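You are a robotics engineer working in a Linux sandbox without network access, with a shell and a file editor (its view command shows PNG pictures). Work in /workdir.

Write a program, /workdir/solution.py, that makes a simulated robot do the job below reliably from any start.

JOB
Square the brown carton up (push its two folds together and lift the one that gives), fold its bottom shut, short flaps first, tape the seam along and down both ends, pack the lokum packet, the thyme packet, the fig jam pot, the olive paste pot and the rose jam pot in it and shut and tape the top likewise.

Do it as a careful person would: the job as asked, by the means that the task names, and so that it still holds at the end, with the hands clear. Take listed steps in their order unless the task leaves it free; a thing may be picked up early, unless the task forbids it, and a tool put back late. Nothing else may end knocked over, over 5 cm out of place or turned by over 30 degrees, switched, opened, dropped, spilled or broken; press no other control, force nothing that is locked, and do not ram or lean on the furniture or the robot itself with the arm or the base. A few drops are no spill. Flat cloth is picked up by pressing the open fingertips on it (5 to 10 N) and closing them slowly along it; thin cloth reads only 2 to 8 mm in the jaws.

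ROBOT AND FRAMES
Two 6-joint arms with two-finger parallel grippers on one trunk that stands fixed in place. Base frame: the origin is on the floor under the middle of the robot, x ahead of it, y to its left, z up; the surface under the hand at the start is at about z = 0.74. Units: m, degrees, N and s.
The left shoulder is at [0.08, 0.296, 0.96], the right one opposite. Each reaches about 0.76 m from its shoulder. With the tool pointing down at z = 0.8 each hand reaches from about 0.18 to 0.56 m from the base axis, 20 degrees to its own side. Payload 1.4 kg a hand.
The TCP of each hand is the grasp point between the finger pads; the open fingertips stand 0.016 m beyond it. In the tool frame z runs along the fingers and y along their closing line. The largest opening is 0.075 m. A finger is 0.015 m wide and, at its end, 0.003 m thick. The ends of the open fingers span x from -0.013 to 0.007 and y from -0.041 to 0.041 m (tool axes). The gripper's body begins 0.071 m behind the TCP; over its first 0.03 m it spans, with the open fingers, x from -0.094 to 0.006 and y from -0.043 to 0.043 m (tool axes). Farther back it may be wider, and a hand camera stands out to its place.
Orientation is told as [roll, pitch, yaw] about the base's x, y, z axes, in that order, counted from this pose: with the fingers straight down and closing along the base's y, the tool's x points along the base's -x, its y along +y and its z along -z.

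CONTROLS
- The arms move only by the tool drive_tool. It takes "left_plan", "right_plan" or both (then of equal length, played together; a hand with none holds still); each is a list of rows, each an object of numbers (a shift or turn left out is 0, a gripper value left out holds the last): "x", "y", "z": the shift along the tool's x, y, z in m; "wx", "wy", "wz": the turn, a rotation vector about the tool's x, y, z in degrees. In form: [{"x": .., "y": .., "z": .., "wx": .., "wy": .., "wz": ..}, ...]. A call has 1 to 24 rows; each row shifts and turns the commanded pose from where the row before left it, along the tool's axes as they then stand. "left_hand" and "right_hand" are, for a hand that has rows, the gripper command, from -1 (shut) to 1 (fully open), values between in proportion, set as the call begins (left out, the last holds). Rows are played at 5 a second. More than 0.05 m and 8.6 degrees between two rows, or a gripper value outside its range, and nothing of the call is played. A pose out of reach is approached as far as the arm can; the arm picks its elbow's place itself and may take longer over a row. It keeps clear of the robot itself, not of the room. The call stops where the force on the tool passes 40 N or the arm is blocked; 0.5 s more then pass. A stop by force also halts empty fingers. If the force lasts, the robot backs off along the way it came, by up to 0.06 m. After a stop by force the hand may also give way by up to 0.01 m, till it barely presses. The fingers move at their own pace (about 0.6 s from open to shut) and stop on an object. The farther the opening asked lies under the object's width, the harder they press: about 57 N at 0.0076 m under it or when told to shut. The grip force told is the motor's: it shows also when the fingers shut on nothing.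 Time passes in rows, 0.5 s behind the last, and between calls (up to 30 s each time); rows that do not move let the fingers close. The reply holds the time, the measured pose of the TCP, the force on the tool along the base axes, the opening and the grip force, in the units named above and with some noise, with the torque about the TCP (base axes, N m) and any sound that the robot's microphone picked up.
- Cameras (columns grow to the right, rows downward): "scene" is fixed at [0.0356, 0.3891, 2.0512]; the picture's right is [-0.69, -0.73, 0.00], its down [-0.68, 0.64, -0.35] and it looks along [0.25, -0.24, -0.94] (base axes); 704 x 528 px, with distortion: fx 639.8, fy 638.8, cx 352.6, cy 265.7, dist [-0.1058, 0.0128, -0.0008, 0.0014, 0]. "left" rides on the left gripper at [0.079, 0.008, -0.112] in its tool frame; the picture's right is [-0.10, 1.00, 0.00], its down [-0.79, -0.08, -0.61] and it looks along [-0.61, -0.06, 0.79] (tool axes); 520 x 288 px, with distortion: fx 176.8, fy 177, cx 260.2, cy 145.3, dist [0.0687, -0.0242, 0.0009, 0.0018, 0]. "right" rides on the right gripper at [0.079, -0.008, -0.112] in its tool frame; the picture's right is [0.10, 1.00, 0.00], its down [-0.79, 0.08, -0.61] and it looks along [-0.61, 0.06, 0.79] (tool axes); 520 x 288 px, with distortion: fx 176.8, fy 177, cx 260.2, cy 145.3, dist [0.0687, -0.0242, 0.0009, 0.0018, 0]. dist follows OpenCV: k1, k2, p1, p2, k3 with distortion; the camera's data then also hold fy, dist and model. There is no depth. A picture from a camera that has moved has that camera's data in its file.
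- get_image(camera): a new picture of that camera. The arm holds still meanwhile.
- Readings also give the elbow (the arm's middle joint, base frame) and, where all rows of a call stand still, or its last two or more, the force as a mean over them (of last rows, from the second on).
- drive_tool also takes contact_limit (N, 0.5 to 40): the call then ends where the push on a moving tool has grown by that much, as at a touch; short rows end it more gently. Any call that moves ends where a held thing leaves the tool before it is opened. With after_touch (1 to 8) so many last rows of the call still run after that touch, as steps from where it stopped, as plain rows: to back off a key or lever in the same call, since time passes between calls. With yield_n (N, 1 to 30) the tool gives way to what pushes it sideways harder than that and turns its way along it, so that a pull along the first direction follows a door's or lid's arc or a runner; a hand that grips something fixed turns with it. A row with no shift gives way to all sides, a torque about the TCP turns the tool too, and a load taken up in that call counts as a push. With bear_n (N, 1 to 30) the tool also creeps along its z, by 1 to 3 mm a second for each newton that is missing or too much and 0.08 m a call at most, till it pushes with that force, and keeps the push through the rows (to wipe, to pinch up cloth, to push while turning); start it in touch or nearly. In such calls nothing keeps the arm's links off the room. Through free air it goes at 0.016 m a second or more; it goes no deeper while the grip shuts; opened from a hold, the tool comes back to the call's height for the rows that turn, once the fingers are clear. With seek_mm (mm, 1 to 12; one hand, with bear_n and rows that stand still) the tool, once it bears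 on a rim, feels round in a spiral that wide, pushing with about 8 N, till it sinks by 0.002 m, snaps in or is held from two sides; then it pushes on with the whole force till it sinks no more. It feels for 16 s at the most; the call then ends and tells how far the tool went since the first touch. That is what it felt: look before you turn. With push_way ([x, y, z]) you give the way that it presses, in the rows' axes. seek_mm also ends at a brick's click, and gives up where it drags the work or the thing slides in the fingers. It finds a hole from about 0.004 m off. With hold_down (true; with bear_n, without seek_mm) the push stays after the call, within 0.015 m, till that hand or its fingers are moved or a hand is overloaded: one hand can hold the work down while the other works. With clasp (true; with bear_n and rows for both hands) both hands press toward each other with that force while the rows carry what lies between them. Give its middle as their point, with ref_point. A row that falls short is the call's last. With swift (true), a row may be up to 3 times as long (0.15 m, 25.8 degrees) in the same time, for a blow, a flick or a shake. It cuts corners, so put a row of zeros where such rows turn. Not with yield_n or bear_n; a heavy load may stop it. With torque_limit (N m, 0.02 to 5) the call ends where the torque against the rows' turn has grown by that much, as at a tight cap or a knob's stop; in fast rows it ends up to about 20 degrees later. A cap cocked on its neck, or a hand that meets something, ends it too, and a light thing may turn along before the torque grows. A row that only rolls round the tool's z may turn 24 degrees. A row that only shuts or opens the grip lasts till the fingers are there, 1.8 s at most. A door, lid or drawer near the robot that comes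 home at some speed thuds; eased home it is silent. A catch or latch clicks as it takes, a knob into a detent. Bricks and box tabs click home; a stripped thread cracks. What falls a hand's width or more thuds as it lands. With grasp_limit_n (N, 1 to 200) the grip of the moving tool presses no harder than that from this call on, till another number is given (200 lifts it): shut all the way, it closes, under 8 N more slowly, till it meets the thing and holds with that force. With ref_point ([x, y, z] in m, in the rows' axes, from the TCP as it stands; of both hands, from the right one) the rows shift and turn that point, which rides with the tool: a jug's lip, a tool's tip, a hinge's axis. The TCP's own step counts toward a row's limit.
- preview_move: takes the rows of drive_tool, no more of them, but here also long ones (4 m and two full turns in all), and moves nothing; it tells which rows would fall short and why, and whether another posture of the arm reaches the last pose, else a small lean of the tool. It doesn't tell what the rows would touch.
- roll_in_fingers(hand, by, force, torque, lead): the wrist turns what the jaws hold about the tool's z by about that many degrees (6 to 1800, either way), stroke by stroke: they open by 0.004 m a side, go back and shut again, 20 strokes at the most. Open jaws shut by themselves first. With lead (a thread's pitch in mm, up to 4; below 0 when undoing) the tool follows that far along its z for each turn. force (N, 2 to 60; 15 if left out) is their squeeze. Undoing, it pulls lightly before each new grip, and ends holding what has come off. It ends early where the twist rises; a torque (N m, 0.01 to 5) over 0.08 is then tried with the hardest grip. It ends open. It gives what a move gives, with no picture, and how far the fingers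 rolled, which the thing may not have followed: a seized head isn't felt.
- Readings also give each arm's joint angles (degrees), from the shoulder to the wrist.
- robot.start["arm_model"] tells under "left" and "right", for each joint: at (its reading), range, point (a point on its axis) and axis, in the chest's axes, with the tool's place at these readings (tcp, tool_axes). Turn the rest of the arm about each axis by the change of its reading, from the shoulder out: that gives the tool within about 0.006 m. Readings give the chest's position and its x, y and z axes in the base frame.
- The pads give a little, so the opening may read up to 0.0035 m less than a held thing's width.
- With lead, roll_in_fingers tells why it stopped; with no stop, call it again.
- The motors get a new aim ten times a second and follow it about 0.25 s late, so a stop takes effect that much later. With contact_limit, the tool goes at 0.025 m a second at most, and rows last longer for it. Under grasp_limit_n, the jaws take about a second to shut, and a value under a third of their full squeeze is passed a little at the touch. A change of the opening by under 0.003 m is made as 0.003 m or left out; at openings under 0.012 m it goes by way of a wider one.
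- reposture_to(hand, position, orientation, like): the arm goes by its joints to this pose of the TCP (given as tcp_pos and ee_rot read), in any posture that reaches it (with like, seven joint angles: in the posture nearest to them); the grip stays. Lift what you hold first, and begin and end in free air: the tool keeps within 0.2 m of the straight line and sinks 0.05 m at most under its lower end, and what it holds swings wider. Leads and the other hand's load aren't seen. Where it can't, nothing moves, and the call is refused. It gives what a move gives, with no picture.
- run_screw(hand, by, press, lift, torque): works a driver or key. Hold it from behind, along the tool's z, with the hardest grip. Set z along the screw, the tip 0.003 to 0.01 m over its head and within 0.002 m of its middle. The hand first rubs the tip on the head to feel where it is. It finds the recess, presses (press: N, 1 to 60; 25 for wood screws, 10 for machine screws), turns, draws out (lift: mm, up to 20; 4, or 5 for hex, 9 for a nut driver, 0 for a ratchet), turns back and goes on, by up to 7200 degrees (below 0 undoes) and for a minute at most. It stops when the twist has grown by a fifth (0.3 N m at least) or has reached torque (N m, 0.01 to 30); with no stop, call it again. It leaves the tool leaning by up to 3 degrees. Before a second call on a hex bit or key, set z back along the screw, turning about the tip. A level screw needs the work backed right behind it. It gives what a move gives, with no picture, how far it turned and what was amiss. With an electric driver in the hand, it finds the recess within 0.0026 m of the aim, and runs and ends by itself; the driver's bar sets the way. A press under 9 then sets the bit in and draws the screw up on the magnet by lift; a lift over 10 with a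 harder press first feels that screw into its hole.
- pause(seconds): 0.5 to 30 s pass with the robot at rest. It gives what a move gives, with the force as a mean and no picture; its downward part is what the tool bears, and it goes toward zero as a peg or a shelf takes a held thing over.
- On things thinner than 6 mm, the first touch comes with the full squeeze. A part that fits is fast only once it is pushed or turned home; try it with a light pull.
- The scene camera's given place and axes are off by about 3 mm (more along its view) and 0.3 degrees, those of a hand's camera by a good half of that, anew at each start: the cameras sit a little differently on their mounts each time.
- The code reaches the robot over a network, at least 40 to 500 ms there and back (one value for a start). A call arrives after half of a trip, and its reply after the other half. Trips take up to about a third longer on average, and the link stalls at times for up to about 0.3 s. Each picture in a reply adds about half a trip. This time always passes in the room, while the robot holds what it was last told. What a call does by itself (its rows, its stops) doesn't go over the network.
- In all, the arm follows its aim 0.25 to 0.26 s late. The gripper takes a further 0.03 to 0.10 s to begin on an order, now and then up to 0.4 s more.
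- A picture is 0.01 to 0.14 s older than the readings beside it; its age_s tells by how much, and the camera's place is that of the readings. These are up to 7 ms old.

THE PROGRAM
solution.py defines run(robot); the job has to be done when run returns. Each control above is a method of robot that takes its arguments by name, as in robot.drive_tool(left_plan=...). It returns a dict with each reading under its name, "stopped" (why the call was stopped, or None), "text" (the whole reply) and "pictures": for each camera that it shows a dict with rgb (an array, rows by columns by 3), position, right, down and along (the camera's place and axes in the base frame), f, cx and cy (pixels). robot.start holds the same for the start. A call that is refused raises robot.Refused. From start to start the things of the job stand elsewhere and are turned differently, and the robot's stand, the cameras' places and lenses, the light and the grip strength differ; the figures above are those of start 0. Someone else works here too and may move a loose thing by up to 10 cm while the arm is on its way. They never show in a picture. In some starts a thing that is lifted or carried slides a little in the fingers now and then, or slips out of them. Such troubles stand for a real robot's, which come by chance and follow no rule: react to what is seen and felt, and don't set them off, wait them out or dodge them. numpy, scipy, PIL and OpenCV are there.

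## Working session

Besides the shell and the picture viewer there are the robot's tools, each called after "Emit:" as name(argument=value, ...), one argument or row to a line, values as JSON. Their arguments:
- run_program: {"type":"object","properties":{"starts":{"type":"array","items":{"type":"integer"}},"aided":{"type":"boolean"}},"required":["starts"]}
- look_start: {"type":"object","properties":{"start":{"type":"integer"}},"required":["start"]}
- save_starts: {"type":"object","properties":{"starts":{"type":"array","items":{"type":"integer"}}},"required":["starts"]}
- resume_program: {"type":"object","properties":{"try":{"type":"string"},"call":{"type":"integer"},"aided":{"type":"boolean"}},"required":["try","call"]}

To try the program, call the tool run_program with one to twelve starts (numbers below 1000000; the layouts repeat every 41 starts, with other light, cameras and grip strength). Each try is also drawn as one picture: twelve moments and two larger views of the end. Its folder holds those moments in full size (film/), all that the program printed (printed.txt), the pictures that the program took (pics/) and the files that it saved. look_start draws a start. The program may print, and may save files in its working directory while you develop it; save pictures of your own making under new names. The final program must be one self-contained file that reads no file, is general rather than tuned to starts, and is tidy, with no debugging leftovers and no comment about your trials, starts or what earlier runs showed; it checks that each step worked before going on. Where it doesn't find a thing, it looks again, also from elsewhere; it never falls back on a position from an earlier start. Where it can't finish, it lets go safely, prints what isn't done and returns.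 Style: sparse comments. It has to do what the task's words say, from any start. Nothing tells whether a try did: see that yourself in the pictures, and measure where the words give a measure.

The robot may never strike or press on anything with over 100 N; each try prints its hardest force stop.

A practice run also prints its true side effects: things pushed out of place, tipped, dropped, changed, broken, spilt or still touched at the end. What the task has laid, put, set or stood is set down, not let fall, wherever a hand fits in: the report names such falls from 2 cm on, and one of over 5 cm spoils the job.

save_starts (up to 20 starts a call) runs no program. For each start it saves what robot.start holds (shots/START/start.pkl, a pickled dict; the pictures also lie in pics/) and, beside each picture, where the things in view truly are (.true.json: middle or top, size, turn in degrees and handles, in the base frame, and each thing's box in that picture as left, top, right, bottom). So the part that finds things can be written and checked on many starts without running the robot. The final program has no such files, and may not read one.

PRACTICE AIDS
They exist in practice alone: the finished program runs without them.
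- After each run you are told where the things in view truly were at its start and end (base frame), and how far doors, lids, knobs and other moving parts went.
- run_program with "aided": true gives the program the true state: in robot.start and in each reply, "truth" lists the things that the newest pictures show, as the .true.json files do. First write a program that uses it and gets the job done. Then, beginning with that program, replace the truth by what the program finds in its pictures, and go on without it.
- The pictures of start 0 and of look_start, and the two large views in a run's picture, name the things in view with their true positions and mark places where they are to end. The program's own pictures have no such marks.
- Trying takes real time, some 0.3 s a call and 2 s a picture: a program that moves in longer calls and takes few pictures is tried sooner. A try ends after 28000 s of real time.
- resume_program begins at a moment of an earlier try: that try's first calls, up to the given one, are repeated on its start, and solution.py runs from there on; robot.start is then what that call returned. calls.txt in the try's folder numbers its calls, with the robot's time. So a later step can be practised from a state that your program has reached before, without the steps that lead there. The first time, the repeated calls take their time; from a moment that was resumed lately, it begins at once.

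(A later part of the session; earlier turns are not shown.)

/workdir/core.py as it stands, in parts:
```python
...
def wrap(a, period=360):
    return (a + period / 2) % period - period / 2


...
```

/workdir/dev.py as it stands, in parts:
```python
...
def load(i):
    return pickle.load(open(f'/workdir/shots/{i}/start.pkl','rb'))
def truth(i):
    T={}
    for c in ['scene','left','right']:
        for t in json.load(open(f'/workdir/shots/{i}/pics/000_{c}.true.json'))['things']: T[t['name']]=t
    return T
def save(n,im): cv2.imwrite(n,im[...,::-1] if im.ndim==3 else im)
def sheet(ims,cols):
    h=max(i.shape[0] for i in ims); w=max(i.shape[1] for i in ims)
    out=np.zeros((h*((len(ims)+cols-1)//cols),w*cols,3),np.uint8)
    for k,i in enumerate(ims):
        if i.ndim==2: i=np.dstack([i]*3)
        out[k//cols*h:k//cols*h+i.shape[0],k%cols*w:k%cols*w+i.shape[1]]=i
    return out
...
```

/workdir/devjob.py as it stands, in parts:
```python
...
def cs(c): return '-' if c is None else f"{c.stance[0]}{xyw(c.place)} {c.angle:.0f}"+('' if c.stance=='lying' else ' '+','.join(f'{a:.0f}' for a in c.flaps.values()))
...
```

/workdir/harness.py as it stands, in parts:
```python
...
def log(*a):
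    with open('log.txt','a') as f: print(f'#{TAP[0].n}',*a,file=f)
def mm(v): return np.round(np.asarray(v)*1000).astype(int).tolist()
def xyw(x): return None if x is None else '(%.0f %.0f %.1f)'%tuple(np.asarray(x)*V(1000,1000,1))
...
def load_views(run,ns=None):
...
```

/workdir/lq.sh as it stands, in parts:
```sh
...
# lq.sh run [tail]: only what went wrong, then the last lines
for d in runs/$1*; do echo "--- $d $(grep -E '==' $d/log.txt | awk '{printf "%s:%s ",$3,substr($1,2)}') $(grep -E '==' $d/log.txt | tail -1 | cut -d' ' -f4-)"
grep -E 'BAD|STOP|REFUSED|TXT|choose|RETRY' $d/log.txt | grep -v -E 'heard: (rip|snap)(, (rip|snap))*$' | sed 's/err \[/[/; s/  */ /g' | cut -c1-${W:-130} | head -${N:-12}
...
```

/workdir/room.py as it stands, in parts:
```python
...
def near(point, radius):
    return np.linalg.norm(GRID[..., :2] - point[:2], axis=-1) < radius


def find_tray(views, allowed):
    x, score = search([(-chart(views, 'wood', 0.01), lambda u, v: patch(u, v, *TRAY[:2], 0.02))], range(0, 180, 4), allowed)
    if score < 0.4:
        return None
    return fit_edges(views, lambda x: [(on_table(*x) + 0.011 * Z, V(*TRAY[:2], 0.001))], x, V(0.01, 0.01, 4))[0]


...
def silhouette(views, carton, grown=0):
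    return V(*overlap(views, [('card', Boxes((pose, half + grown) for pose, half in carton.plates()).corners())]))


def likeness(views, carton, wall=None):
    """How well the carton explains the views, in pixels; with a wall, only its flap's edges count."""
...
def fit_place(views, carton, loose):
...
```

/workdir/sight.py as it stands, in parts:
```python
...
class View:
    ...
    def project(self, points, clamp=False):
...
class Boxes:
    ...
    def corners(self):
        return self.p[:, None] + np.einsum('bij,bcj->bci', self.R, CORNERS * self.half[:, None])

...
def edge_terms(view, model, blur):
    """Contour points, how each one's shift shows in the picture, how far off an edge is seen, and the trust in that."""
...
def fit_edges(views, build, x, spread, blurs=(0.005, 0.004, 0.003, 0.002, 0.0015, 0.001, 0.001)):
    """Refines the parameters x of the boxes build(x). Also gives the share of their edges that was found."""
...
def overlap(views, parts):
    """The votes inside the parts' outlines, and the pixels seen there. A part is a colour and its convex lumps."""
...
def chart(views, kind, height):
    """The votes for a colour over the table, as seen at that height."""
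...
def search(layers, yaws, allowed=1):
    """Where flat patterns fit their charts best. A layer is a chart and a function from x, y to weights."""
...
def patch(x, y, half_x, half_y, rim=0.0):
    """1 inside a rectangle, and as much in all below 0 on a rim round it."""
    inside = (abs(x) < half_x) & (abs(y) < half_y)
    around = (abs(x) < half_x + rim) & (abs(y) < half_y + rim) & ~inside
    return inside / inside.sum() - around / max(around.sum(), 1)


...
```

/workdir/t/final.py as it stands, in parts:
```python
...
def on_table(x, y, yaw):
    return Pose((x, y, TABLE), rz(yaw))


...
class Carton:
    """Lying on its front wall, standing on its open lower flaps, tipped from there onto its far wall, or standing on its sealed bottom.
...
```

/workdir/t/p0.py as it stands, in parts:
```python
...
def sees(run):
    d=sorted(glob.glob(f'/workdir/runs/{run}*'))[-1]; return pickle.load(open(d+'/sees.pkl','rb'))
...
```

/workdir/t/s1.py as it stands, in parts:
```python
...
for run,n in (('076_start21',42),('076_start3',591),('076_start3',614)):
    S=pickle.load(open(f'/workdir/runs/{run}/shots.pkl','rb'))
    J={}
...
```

View /workdir/v/a.png

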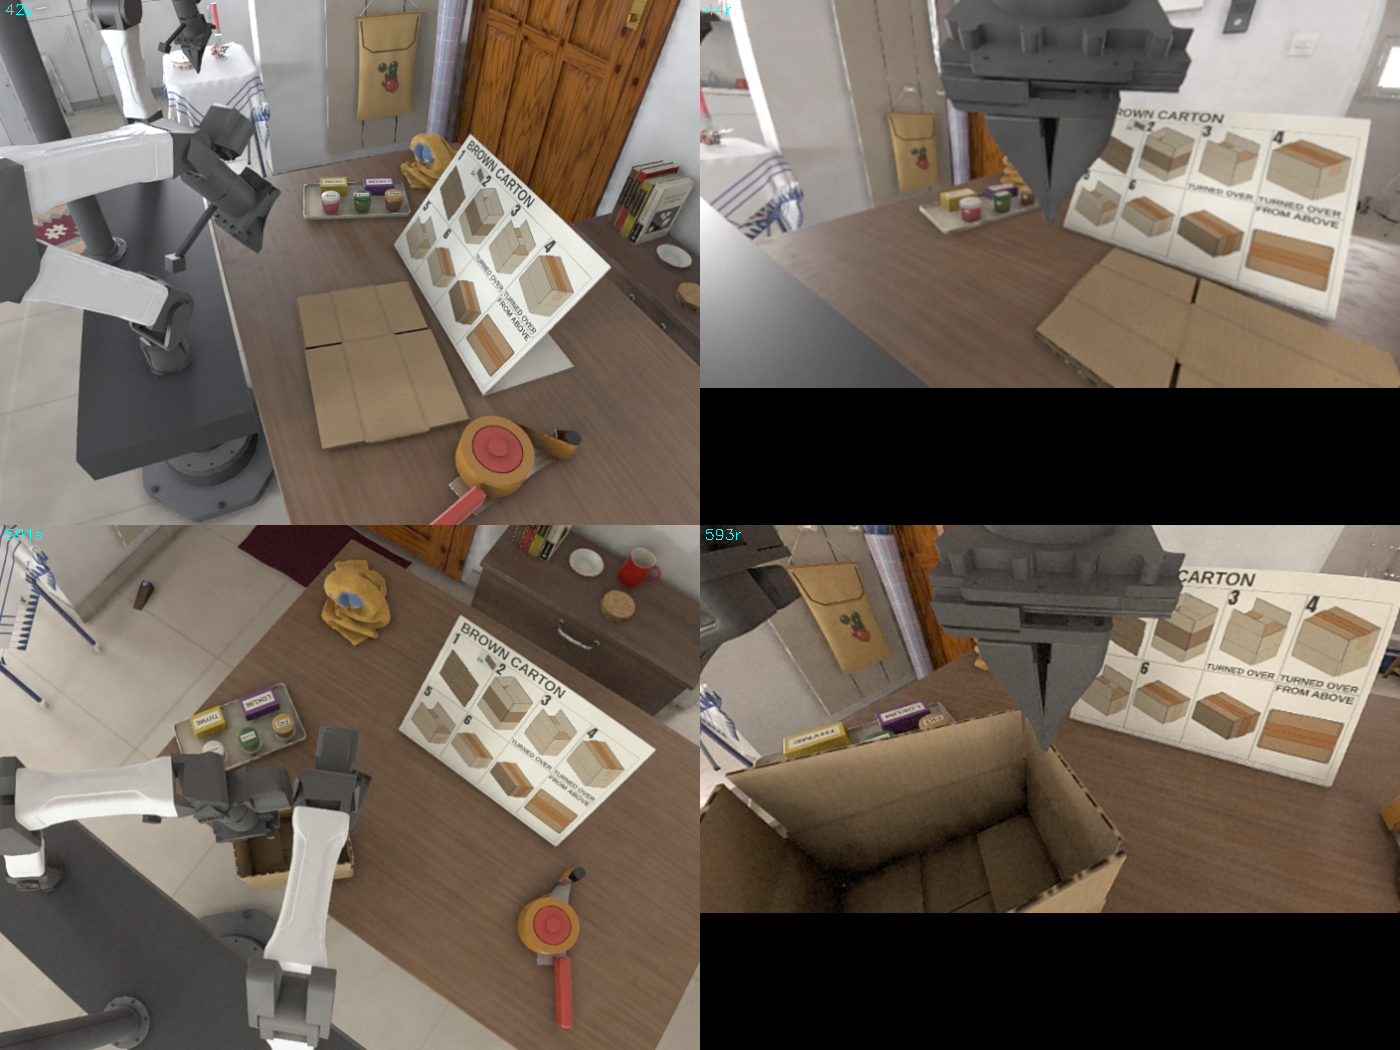

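```bash
cd /workdir && cat sight.py | sed -n 1,121p; cat > t/s2.py <<'E'
import sys; sys.path.insert(0,'/workdir')
from devjob import *
from dev import save,sheet
ims=[]
for ns in ((1042,1043),(1056,1057)):
    vs=load_views('076_start2',ns); t=vs[-1].truth.get('cream gift tray') or vs[0].truth['cream gift tray']; tr=V(*t['centre'][:2],t['yaw'])
    x=find_tray(vs,near(tr,.14)); print(xyw(tr),xyw(x),[xyw(find_tray([v],near(tr,.14))) for v in vs])
    for v in vs:
        im=np.ascontiguousarray(v.rgb).astype(np.uint8) if hasattr(v,'rgb') else None
        for p,c in ((tr,(0,255,0)),(x,(255,0,0))):
            P=on_table(*p)@np.array([[a*.135,b*.075,.011] for a,b in ((1,1),(1,-1),(-1,-1),(-1,1))])
            P=np.vstack([np.linspace(P[i],P[(i+1)%4],20) for i in range(4)])
            for u in v.project(P): cv2.circle(im,(int(u[0]),int(u[1])),0,c,-1)
        if v.camera=='scene': im=im[100:300,200:500]
        ims.append(cv2.resize(im,None,fx=700/im.shape[1],fy=700/im.shape[1]))
save('/workdir/v/a.png',sheet(ims,2))
E
python t/s2.py
```

```text
from plan import *

# ---------------------------------------------------------------- pictures

CORNERS = np.array([[a, b, c] for a in (-1, 1) for b in (-1, 1) for c in (-1, 1)], float)


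def tones(rgb):
    """Brightness, redness and yellowness."""
    r, g, b = np.moveaxis(np.log(rgb + np.float32(3)), -1, 0)
    return np.stack([(r + g + b) / 3, r - b, g - (r + b) / 2], -1)


def over(x, level, soft):
    return np.clip(0.5 + (x - level) / (2 * soft), 0, 1)


def under(x, level, soft):
    return 1 - over(x, level, soft)


def card_colour(light, red, yellow):
    doubt = np.maximum(over(red, 0.4, 0.1), under(light, -1.1, 0.2))
    return 0.5 * doubt + (1 - doubt) * over(red, -0.2, 0.06) * over(yellow, 0.035, 0.025) * under(yellow, 0.22, 0.04)


# Each takes brightness, redness and yellowness, counted from those of the table.
COLOURS = {
    'card': card_colour,
    'wood': lambda light, red, yellow: over(red, -0.3, 0.06) * under(red, 0.22, 0.06) * under(abs(yellow), 0.04, 0.02),
    'pale': lambda light, red, yellow: over(light, 0.3, 0.15) * under(red, -0.2, 0.06) * under(abs(yellow - 0.04), 0.08, 0.03),
    'white': lambda light, red, yellow: over(light, 0.66, 0.12) * under(red, -0.35, 0.05) * under(abs(yellow - 0.015), 0.04, 0.02),
    'purple': lambda light, red, yellow: under(yellow, -0.22, 0.12) * under(red, -0.25, 0.15),
    'yellow': lambda light, red, yellow: over(yellow - 0.3 * red, 0.15, 0.04) * over(red, 0.1, 0.2),
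    'green': lambda light, red, yellow: over(yellow, 0.17, 0.08) * under(red - yellow, -0.5, 0.1),
    'amber': lambda light, red, yellow: over(yellow, 0.11, 0.04) * under(yellow - 0.3 * red, 0.15, 0.03) * over(red, 0.02, 0.1),
    'warm': lambda light, red, yellow: over(red, 0.19, 0.08),
    'pink': lambda light, red, yellow: under(yellow, -0.14, 0.06) * over(red, -0.3, 0.1),
    'red': lambda light, red, yellow: under(yellow, -0.18, 0.1) * over(red, 0.1, 0.15),
}
LABELLED = ('purple', 'yellow', 'green')


def lookup(image, uv, outside=0):
    flat = np.float32(uv).reshape(-1, uv.shape[-2], 2)
    out = cv2.remap(image, flat, None, cv2.INTER_LINEAR, borderValue=[outside] * 4)
    return out.reshape(uv.shape[:-1] + image.shape[2:])


class View:
    """A picture with its camera's true pose; `free` is 0 where the robot hides the room."""

    def __init__(self, camera, picture, pose, balls, wood):
        self.camera, self.pose, self.rgb, self.wood = camera, pose, picture['rgb'], wood
        self.f = V(picture['f'], picture.get('fy', picture['f']))
        self.centre = V(picture['cx'], picture['cy'])
        self.lens = np.array(picture.get('dist', np.zeros(5)), float)
        self.matrix = np.array([[self.f[0], 0, self.centre[0]], [0, self.f[1], self.centre[1]], [0, 0, 1]])
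        self.tone = tones(cv2.GaussianBlur(self.rgb.astype(np.float32), (0, 0), 0.7))
        robot = np.zeros(self.rgb.shape[:2], np.uint8)
        for ball in balls:
            ray = ball[:3] - pose.p
            if np.linalg.norm(ray) > 1.5 * ball[3] + 0.012 and ray @ pose.R[:, 2] > 0.02:
                across = axes(ray, x=V(0.36, 0.48, 0.8))[:, :2] * (1.15 * ball[3] + 0.006 + 0.012 * np.linalg.norm(ray))
                rim = self.project(ball[:3] + np.array([across @ V(cosd(a), sind(a)) for a in range(0, 360, 30)]), True)
                cv2.fillConvexPoly(robot, np.int32(rim), 1)
        grey = ndi.binary_opening(cv2.GaussianBlur(self.tone[..., 1], (0, 0), 1) < 0.3) | (self.tone[..., 0] < 2.6)
        self.free = np.float32(~ndi.binary_dilation((robot > 0) & grey, iterations=3))
        self.free[[0, 1, -2, -1]] = self.free[:, [0, 1, -2, -1]] = 0
        self.kept = {}

    def project(self, points, clamp=False):
        local = (points - self.pose.p) @ self.pose.R
        xy = local[..., :2] / np.maximum(local[..., 2:], 1e-3)
        r2 = (xy ** 2).sum(-1, keepdims=True)
        k1, k2, p1, p2, k3 = self.lens
        near = np.minimum(r2, 3.0)
        bent = xy * (1 + near * (k1 + near * (k2 + near * k3)))
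        bent = bent + (r2 < 3) * (2 * xy * (xy @ V(p2, p1))[..., None] + near * V(p2, p1))
        uv = np.clip(bent * self.f + self.centre, -4000, 4000)
        return uv if clamp else np.where(local[..., 2:] > 0.02, uv, -99)

    def rays(self, uv):
        flat = cv2.undistortPointsIter(np.float64(uv).reshape(-1, 1, 2), self.matrix, self.lens, None, None, (3, 30, 1e-9))
        local = np.column_stack([flat.reshape(-1, 2), np.ones(len(flat))])
        return local / np.linalg.norm(local, axis=1, keepdims=True)

    def vote(self, kind):
        """From -1 to 1: whether each pixel has the colour of that kind of thing."""
        if kind not in self.kept:
            tone = self.tone - self.wood[self.camera]
            if kind in ('card', 'wood'):
                tone[..., 2] = cv2.GaussianBlur(tone[..., 2], (0, 0), 1.2)
            vote = np.float32(COLOURS[kind](*np.moveaxis(tone, -1, 0)) * 2 - 1) * self.free
            if kind in LABELLED:
                for blob in cv2.findContours(np.uint8(vote > 0.3), cv2.RETR_EXTERNAL, cv2.CHAIN_APPROX_SIMPLE)[0]:
                    if len(blob) > 6:
                        cv2.fillConvexPoly(vote, cv2.convexHull(blob), 1)
            self.kept[kind] = vote
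        return self.kept[kind]

    def slopes(self):
        if 'slopes' not in self.kept:
            grain = V(0.02, 0.025, 0.02) + V(0.3, 0.6, 0.6) * np.exp(-self.tone[..., :1])
            self.kept['slopes'] = [np.float32(cv2.Sobel(self.tone, -1, *d, scale=1 / 8) / grain) for d in ((1, 0), (0, 1))]
        return self.kept['slopes']

    def contrast(self, uv, normal, offsets):
        """How strong an edge of that normal is, at each offset from each place: 0 to 1."""
        along = normal[:, ::-1] * V(-1, 1)
        grid = (uv[:, None, None] + offsets[:, None, None] * normal[:, None, None]
                + np.linspace(-3.5, 3.5, 5)[:, None] * along[:, None, None]).reshape(len(uv), -1, 2)
        across, down = (lookup(s, grid).reshape(len(uv), -1, 5, 3).mean(2) for s in self.slopes())
        power = ((across * normal[:, :1, None] + down * normal[:, 1:, None]) ** 2).sum(-1)
        aside = ((across * along[:, :1, None] + down * along[:, 1:, None]) ** 2).sum(-1)
        free = lookup(self.free, uv[:, None] + offsets[:, None] * normal[:, None])
        return np.sqrt(power) * free * power / (power + 3 * aside + 1e-6)


# ---------------------------------------------------------------- fitting models of boxes to edges

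(550 212 -62.0) (549 196 117.8) [None, None]
(550 212 -62.0) (551 187 115.5) [None, None]
```

View /workdir/v/a.png

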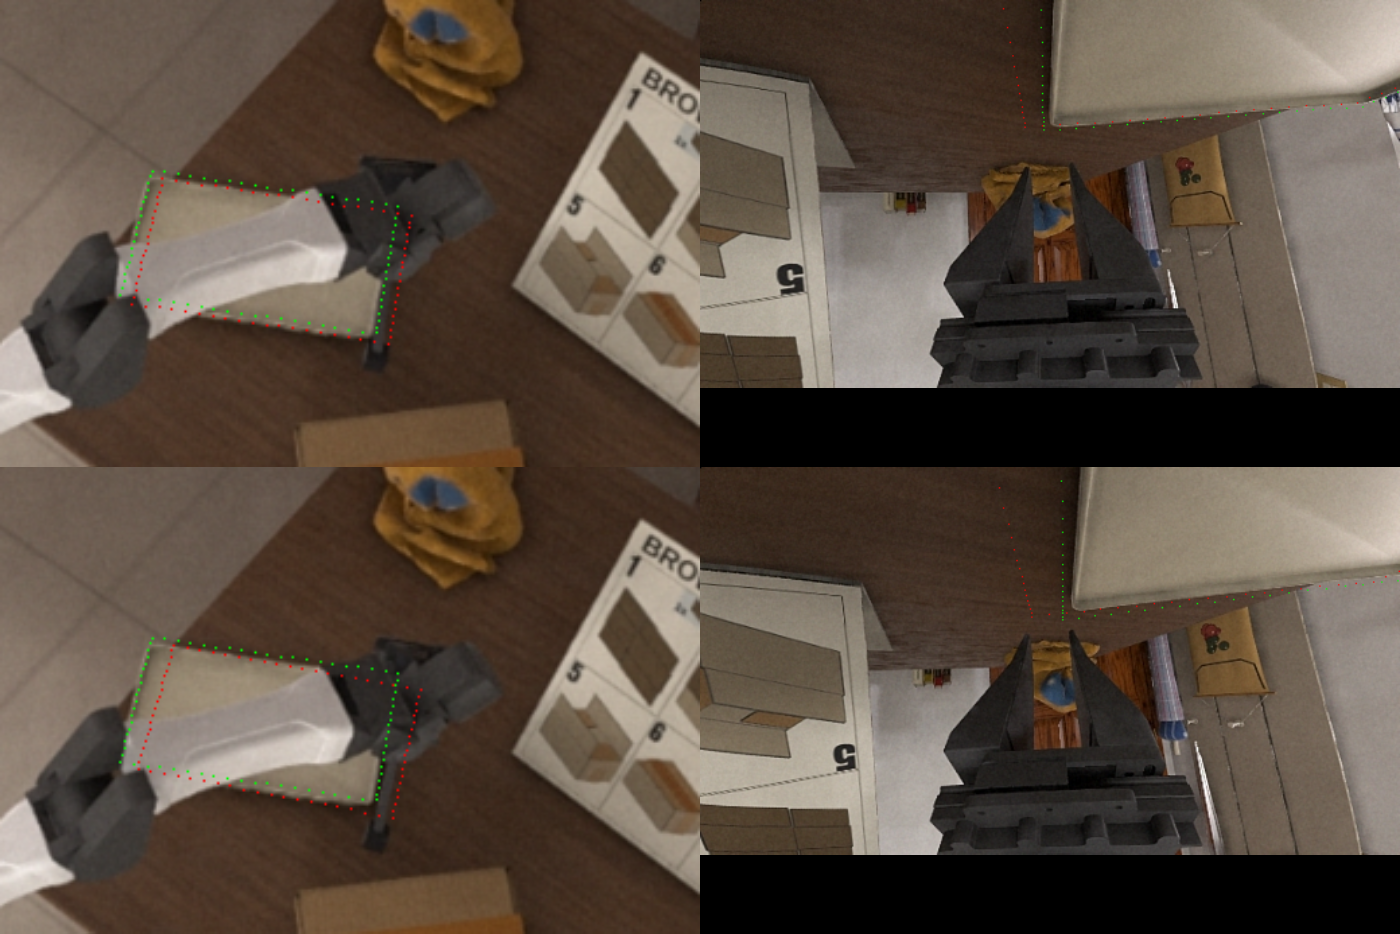

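```bash
cd /workdir && sed -n 122,290p sight.py; cat ed.py
```

```text
class Boxes:
    def __init__(self, boxes):
        boxes = list(boxes)
        self.p = np.array([pose.p for pose, _ in boxes])
        self.R = np.array([pose.R for pose, _ in boxes])
        self.half = np.array([half for _, half in boxes])

    def place(self, index, local):
        return self.p[index] + np.einsum('nij,nj->ni', self.R[index], local * self.half[index])

    def corners(self):
        return self.p[:, None] + np.einsum('bij,bcj->bci', self.R, CORNERS * self.half[:, None])

    def hide(self, eye, points):
        start = np.einsum('bi,bij->bj', eye - self.p, self.R)
        way = np.einsum('ni,bij->nbj', points - eye, self.R) + 1e-12
        reach = np.abs((self.half - 0.0003) / way)
        enter, leave = (-start / way - reach).max(2), (-start / way + reach).min(2)
        return ((enter < leave) & (enter < 0.998) & (leave > 0)).any(1)

    def outline(self, view, step=0.009):
        """Points on the boxes' contours that the view shows: box, place in it, and the edge's axis."""
        facing = np.einsum('bi,bij->bj', view.pose.p - self.p, self.R) / self.half
        found = []
        for b, half in enumerate(self.half):
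            for axis in np.flatnonzero(half > step / 2):
                i, j = (axis + 1) % 3, (axis + 2) % 3
                count = int(2 * half[axis] / step)
                for s, t in ((-1, -1), (-1, 1), (1, -1), (1, 1)):
                    if (s * facing[b, i] > 1) != (t * facing[b, j] > 1):
                        part = np.empty((count, 5))
                        part[:, [i, j, 3, 4]] = s, t, b, axis
                        part[:, axis] = (2 * np.arange(count) + 1) / count - 1
                        found.append(part)
        found = np.vstack(found)
        index, local, axis = found[:, 3].astype(int), found[:, :3], found[:, 4].astype(int)
        points = self.place(index, local)
        uv = view.project(points)
        along = view.project(points + 0.002 * self.R[index, :, axis]) - uv
        size = np.linalg.norm(along, axis=1)
        keep = (lookup(view.free, uv[None])[0] > 0.99) & (size > 0.2) & (size < 20)
        keep[keep] = ~self.hide(view.pose.p, points[keep])
        return index[keep], local[keep], uv[keep], along[keep, ::-1] * V(-1, 1) / size[keep, None]


def edge_terms(view, model, blur):
    """Contour points, how each one's shift shows in the picture, how far off an edge is seen, and the trust in that."""
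    index, local, uv, normal = model.outline(view)
    if len(uv) < 5:
        return None
    pixels = max(0.8, blur * view.f[0] / np.linalg.norm(model.p.mean(0) - view.pose.p))
    offsets = np.arange(-2.5 * pixels - 1.5, 2.5 * pixels + 1.6, 0.5)
    strength = view.contrast(uv, normal, offsets)
    before, here, after = strength[:, :-2], strength[:, 1:-1], strength[:, 2:]
    peak = (here > before) & (here >= after)
    place = offsets[1:-1] + 0.25 * (before - after) / np.minimum(before + after - 2 * here, -1e-6) * peak
    weight = peak * here ** 2.5 / (here ** 2 + 1) * np.exp(-0.5 * (place / pixels) ** 2)
    total = weight.sum(1)
    trust = total / (total + 0.3)
    scale = np.sqrt(trust) / (2 * pixels)
    points = model.place(index, local)
    slope = np.column_stack([((view.project(points + 1e-4 * e) - uv) * normal).sum(1) / 1e-4 for e in np.eye(3)])
    return index, local, slope * scale[:, None], (weight * place).sum(1) / (total + 1e-9) * scale, trust


def fit_edges(views, build, x, spread, blurs=(0.005, 0.004, 0.003, 0.002, 0.0015, 0.001, 0.001)):
    """Refines the parameters x of the boxes build(x). Also gives the share of their edges that was found."""
    prior, x = np.array(x, float), np.array(x, float)
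    for blur in blurs:
        model = Boxes(build(x))
        nudged = [Boxes(build(x + 0.01 * step)) for step in np.diag(spread)]
        H, pull, trusts = np.eye(len(x)), (prior - x) / spread, []
        for index, local, slope, offset, trust in filter(None, (edge_terms(view, model, blur) for view in views)):
            points = model.place(index, local)
            J = 100 * np.column_stack([((other.place(index, local) - points) * slope).sum(1) for other in nudged])
            H, pull, trusts = H + J.T @ J, pull + J.T @ offset, trusts + list(trust)
        x += spread * np.linalg.solve(H, pull) * (1.4 if blur > 0.001 else 1)
    return x, np.mean(trusts or [0])


# ---------------------------------------------------------------- fitting coloured shapes

def ring(centre, radius, *heights):
    a = np.arange(0, 360, 20)
    return np.vstack([np.column_stack([radius * cosd(a), radius * sind(a), 0 * a + z]) for z in heights]) + centre


def overlap(views, parts):
    """The votes inside the parts' outlines, and the pixels seen there. A part is a colour and its convex lumps."""
    votes = seen = 0
    for view, (kind, lumps) in product(views, parts):
        hulls = [uv for uv in view.project(np.array(lumps)) if (uv != -99).all()]
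        if not hulls:
            continue
        low = np.int32(np.maximum(np.min(hulls, axis=(0, 1)), 0))
        high = np.int32(np.minimum(np.max(hulls, axis=(0, 1)) + 2, view.free.shape[::-1]))
        if (high > low).all():
            mask = np.zeros((high - low)[::-1], np.uint8)
            for uv in hulls:
                cv2.fillConvexPoly(mask, cv2.convexHull(np.int32(16 * (uv - low))), 1, shift=4)
            window = np.s_[low[1]:high[1], low[0]:high[0]]
            votes += cv2.sumElems(view.vote(kind)[window] * mask)[0]
            seen += cv2.sumElems(view.free[window] * mask)[0]
    return votes, seen


def climb(score, x, step, halvings=4):
    x, step = np.array(x, float), np.array(step, float)
    best = score(x)
    for _ in range(halvings + 1):
        for _ in range(15):
            before = best
            for move in np.vstack([np.diag(step), -np.diag(step)]):
                while (new := score(x + move)) > best:
                    x, best = x + move, new
            if best == before:
                break
        step = step / 2
    return x, best


CELL = 0.004
GRID = np.stack(np.meshgrid(np.arange(0.05, 1.05, CELL), np.arange(-0.95, 0.85, CELL), [0.0], indexing='ij'), -1)[:, :, 0]


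def chart(views, kind, height):
    """The votes for a colour over the table, as seen at that height."""
    points = GRID + (TABLE + height) * Z
    votes, weights = 0, 1e-4
    for view in views:
        uv, way = view.project(points), view.pose.p - points
        far = np.linalg.norm(way, axis=-1)
        weight = (np.maximum(way[..., 2], 0) / far) ** 2 * np.minimum(view.f[0] / far / 500, 1) ** 2
        votes, weights = votes + weight * lookup(view.vote(kind), uv), weights + weight * lookup(view.free, uv)
    return np.float32(votes / (weights + 0.01))


def search(layers, yaws, allowed=1):
    """Where flat patterns fit their charts best. A layer is a chart and a function from x, y to weights."""
    x, y = np.meshgrid(*[np.arange(-62, 63) * CELL] * 2, indexing='ij')
    best = (-np.inf,)
    for yaw in yaws:
        total = 0
        for votes, pattern in layers:
            kernel = np.float32(pattern(x * cosd(yaw) + y * sind(yaw), y * cosd(yaw) - x * sind(yaw)))
            total = total + cv2.filter2D(votes, -1, kernel / np.abs(kernel).sum(), borderType=cv2.BORDER_CONSTANT)
        total = np.where(allowed, total / len(layers), -2)
        cell = np.unravel_index(total.argmax(), total.shape)
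        best = max(best, (total[cell], *GRID[cell][:2], yaw))
    return V(*best[1:]), best[0]


def patch(x, y, half_x, half_y, rim=0.0):
    """1 inside a rectangle, and as much in all below 0 on a rim round it."""
    inside = (abs(x) < half_x) & (abs(y) < half_y)
    around = (abs(x) < half_x + rim) & (abs(y) < half_y + rim) & ~inside
    return inside / inside.sum() - around / max(around.sum(), 1)


def spot(x, y, radius, rim):
    inside, around = np.hypot(x, y) < radius, abs(np.hypot(x, y) - radius - rim / 2) < rim / 2
    return inside / inside.sum() - around / around.sum()
def sub(f,a,b,n=1):
    s=open(f).read(); assert s.count(a)>=1,(f,a); open(f,'w').write(s.replace(a,b) if n==0 else s.replace(a,b,n))
def between(f,a,b,new):
    s=open(f).read(); i=s.index(a); j=s.index(b,i+1) if b else len(s); open(f,'w').write(s[:i]+new+s[j:])
```

```bash
cd /workdir && cat > t/s3.py <<'E'
import sys; sys.path.insert(0,'/workdir')
from devjob import *
def plate(x): return [(on_table(*x) + 0.011 * Z, V(*TRAY[:2], 0.001))]
def new_tray(views, allowed):
    x, score = search([(-chart(views, 'wood', 0.01), lambda u, v: patch(u, v, *TRAY[:2], 0.02))], range(0, 180, 4), allowed)
    if score < 0.4: return None
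    fits=[fit_edges(views, plate, x+rz(x[2])@V(*d,0), V(0.01, 0.01, 4)) for d in ((0,0),(.018,0),(-.018,0),(0,.012),(0,-.012))]
    def worth(fit):
        return sum((terms[4]-.5).sum() for v in views if (terms:=edge_terms(v,Boxes(plate(fit[0])),.001)))
    def sil(fit): return -overlap(views,[('wood',Boxes(plate(fit[0])).corners())])[0]
    return [max(fits,key=k)[0] for k in (lambda f:f[1],worth,sil,lambda f:sil(f)+40*worth(f))]
for d in sorted(glob.glob('runs/07[56]*')):
    if not os.path.exists(d+'/shots.pkl'): continue
    ns=[int(l.split()[0][1:]) for l in open(d+'/log.txt') if ' loc tray' in l and 'err' in l and 'old' not in l]
    allv=load_views(d[5:],set(ns)|{n-1 for n in ns})
    for n in ns:
        vs=[v for v in allv if v.n in(n-1,n)]; t=vs[-1].truth.get('cream gift tray') or vs[0].truth.get('cream gift tray')
        if not t: continue
        tr=V(*t['centre'][:2],t['yaw']); a=find_tray(vs,near(tr,.14)); b=new_tray(vs,near(tr,.14))
        e=lambda x:None if x is None else (mm(np.hypot(*(x-tr)[:2])),round(wrap(x[2]-tr[2],180)))
        if a is None or len({e(x) for x in [a,*b]})>1: print(d[5:],n,e(a),b and [e(x) for x in b])
E
OMP_NUM_THREADS=1 timeout 550 python t/s3.py
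```

```text
075_start0 63 (4, 0) [(4, 0), (4, 0), (2, 0), (2, 0)]
075_start14 60 (1, 0) [(1, 0), (1, 0), (8, 1), (8, 1)]
075_start14 79 (5, 0) [(5, 0), (5, 0), (5, 1), (5, 1)]
075_start14 958 (5, 1) [(5, 1), (5, 1), (6, -1), (5, 1)]
075_start14 968 (4, 1) [(4, 1), (4, 1), (5, -1), (4, 1)]
075_start14 971 (4, 1) [(4, 1), (4, 1), (5, 0), (4, 1)]
075_start14 996 (4, 1) [(4, 1), (4, 1), (3, 1), (3, 1)]
075_start14 1007 (5, 0) [(8, 0), (5, 0), (5, 0), (5, 0)]
075_start14 1042 (5, 1) [(8, 1), (5, 1), (5, 1), (5, 1)]
075_start14 1054 (4, 1) [(8, 1), (4, 1), (4, 1), (4, 1)]
075_start14 1065 (5, 0) [(4, 0), (5, 0), (4, 0), (5, 0)]
075_start2 60 (5, -2) [(9, 0), (9, 0), (9, 0), (9, 0)]
075_start2 63 (7, -1) [(7, -1), (7, -1), (12, -3), (12, -3)]
075_start2 84 (11, -2) [(11, -2), (11, -2), (16, -2), (16, -2)]
075_start6 60 (7, 1) [(3, 0), (3, 0), (7, 1), (7, 1)]
075_start6 63 (8, 1) [(5, 0), (5, 0), (8, 1), (8, 1)]
075_start6 1288 (5, 1) [(5, 0), (5, 0), (8, 1), (8, 1)]
075_start6 1306 (4, 1) [(3, 0), (3, 0), (5, 1), (5, 1)]
075_start8 65 (23, -2) [(12, -4), (12, -4), (12, -4), (12, -4)]
075_start8 68 (5, 0) [(3, 0), (3, 0), (3, 0), (3, 0)]
075_start8 83 (4, 1) [(8, 2), (4, 1), (1, 1), (1, 1)]
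076_start17 64 (1, 0) [(1, 0), (1, 0), (2, -1), (1, 0)]
076_start17 80 (3, 0) [(3, -1), (3, -1), (3, 0), (3, 0)]
076_start17 867 (4, 0) [(4, 0), (4, 0), (3, 0), (3, 0)]
076_start2 60 (5, 0) [(5, 0), (5, 0), (4, -1), (4, -1)]
076_start2 64 (3, 0) [(3, 0), (3, 0), (13, -3), (13, -3)]
076_start2 85 (13, -2) [(17, -2), (6, -1), (17, -2), (17, -2)]
076_start2 1043 (16, 0) [(9, 0), (9, 0), (9, 0), (9, 0)]
076_start2 1046 (21, 1) [(7, 1), (7, 1), (7, 1), (7, 1)]
076_start2 1057 (25, -2) [(30, 0), (30, 0), (10, -2), (10, -2)]
076_start2 1060 (9, 1) [(5, 0), (5, 0), (5, 0), (5, 0)]
076_start2 1063 (14, 0) [(12, 0), (12, 0), (12, 0), (12, 0)]
076_start2 1076 (17, 1) [(9, 1), (9, 1), (9, 1), (9, 1)]
076_start2 1082 (12, 2) [(12, 2), (11, 0), (11, 0), (11, 0)]
076_start3 64 (4, 0) [(5, -1), (5, -1), (5, -1), (5, -1)]
076_start8 65 (21, -1) [(21, -1), (21, -1), (11, -4), (11, -4)]
076_start8 68 (7, 0) [(4, 0), (4, 0), (4, 0), (4, 0)]
076_start8 86 (9, 1) [(9, 1), (11, 1), (3, 1), (3, 1)]
076_start9 61 (10, -1) [(9, -1), (10, -1), (10, -1), (10, -1)]
076_start9 65 (9, 1) [(8, 0), (8, 0), (8, 0), (8, 0)]
```

```bash
cd /workdir && cat > t/s4.py <<'E'
import sys; sys.path.insert(0,'/workdir')
from devjob import *
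# shut or loose, from recover's views and from views before hold_flaps
for run,ns in (('076_start2',(411,412,413,414,415)),('076_start2',range(930,938)),('076_start3',range(428,436)),('076_start9',range(399,408)),('076_start2',(399,400,401,402)),('076_start2',(340,341)),('076_start9',(325,326)),('076_start2',(305,306,307))):
    vs=load_views(run,set(ns)); S=pickle.load(open(f'runs/{run}/sees.pkl','rb')); s=min((s for s in S if s['true']),key=lambda s:abs(s['ns'][-1]-max(ns)-5)); c=Carton(*s['true'])
    shut=c.but(c.place+V(.008,-.005,1),front=90,back=90,near=90,far=90); loose=shut.but(front=45,back=53)
    out=[]
    for g in (shut,loose):
        f=fit_place(vs,g,()); out.append((cs(f),round(likeness(vs,f)),round(silhouette(vs,f)[0])))
    print(run,[(v.n,v.camera[0]) for v in vs],cs(c),*out,sep='\n   ')
E
OMP_NUM_THREADS=1 timeout 550 python t/s4.py
```

```text
076_start2
   [(413, 's'), (414, 'l')]
   o(441 -94 58.1) 87 90,90,90,90
   ('o(435 -90 57.9) 88 90,90,90,90', 17257, 15929)
   ('o(434 -91 57.5) 88 43,90,57,90', 16874, 15652)
076_start2
   [(935, 's'), (936, 'l')]
   s(422 -86 44.4) 93 90,90,90,90
   ('s(416 -82 43.7) 94 90,90,90,90', 13811, 12048)
   ('s(416 -81 43.9) 94 47,90,58,90', 12396, 11560)
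076_start3
   [(433, 's'), (434, 'l')]
   o(445 -93 57.6) 87 90,90,90,90
   ('o(439 -91 57.7) 88 90,90,90,90', 20500, 18348)
   ('o(439 -92 57.6) 88 41,90,54,90', 19168, 17643)
076_start9
   [(405, 's'), (406, 'l')]
   o(432 -95 58.4) 87 90,90,90,90
   ('o(440 -95 58.4) 88 90,90,90,90', 21699, 18766)
   ('o(440 -97 58.2) 89 43,90,43,90', 18426, 17487)
076_start2
   [(400, 's'), (401, 'l'), (402, 'r')]
   o(441 -94 58.1) 87 90,90,90,90
   ('o(433 -92 57.8) 87 90,90,90,90', 8073, 6243)
   ('o(433 -92 57.8) 87 47,90,55,90', 8352, 6240)
076_start2
   [(340, 's'), (341, 'l')]
   o(429 -84 55.3) 87 87,90,90,90
   ('o(425 -85 55.4) 87 90,90,90,90', 20720, 19336)
   ('o(421 -83 54.6) 88 44,90,52,90', 22347, 19177)
076_start9
   [(325, 's'), (326, 'l')]
   o(418 -84 55.3) 87 87,90,90,90
   ('o(423 -84 55.2) 88 90,90,90,90', 16271, 15844)
   ('o(422 -84 55.6) 87 45,90,51,90', 18127, 15938)
076_start2
   [(306, 's'), (307, 'l')]
   o(428 -86 55.2) 87 45,90,53,89
   ('o(423 -84 55.7) 87 90,90,90,90', 29376, 27557)
   ('o(422 -85 55.2) 88 47,90,53,90', 31254, 27591)
```

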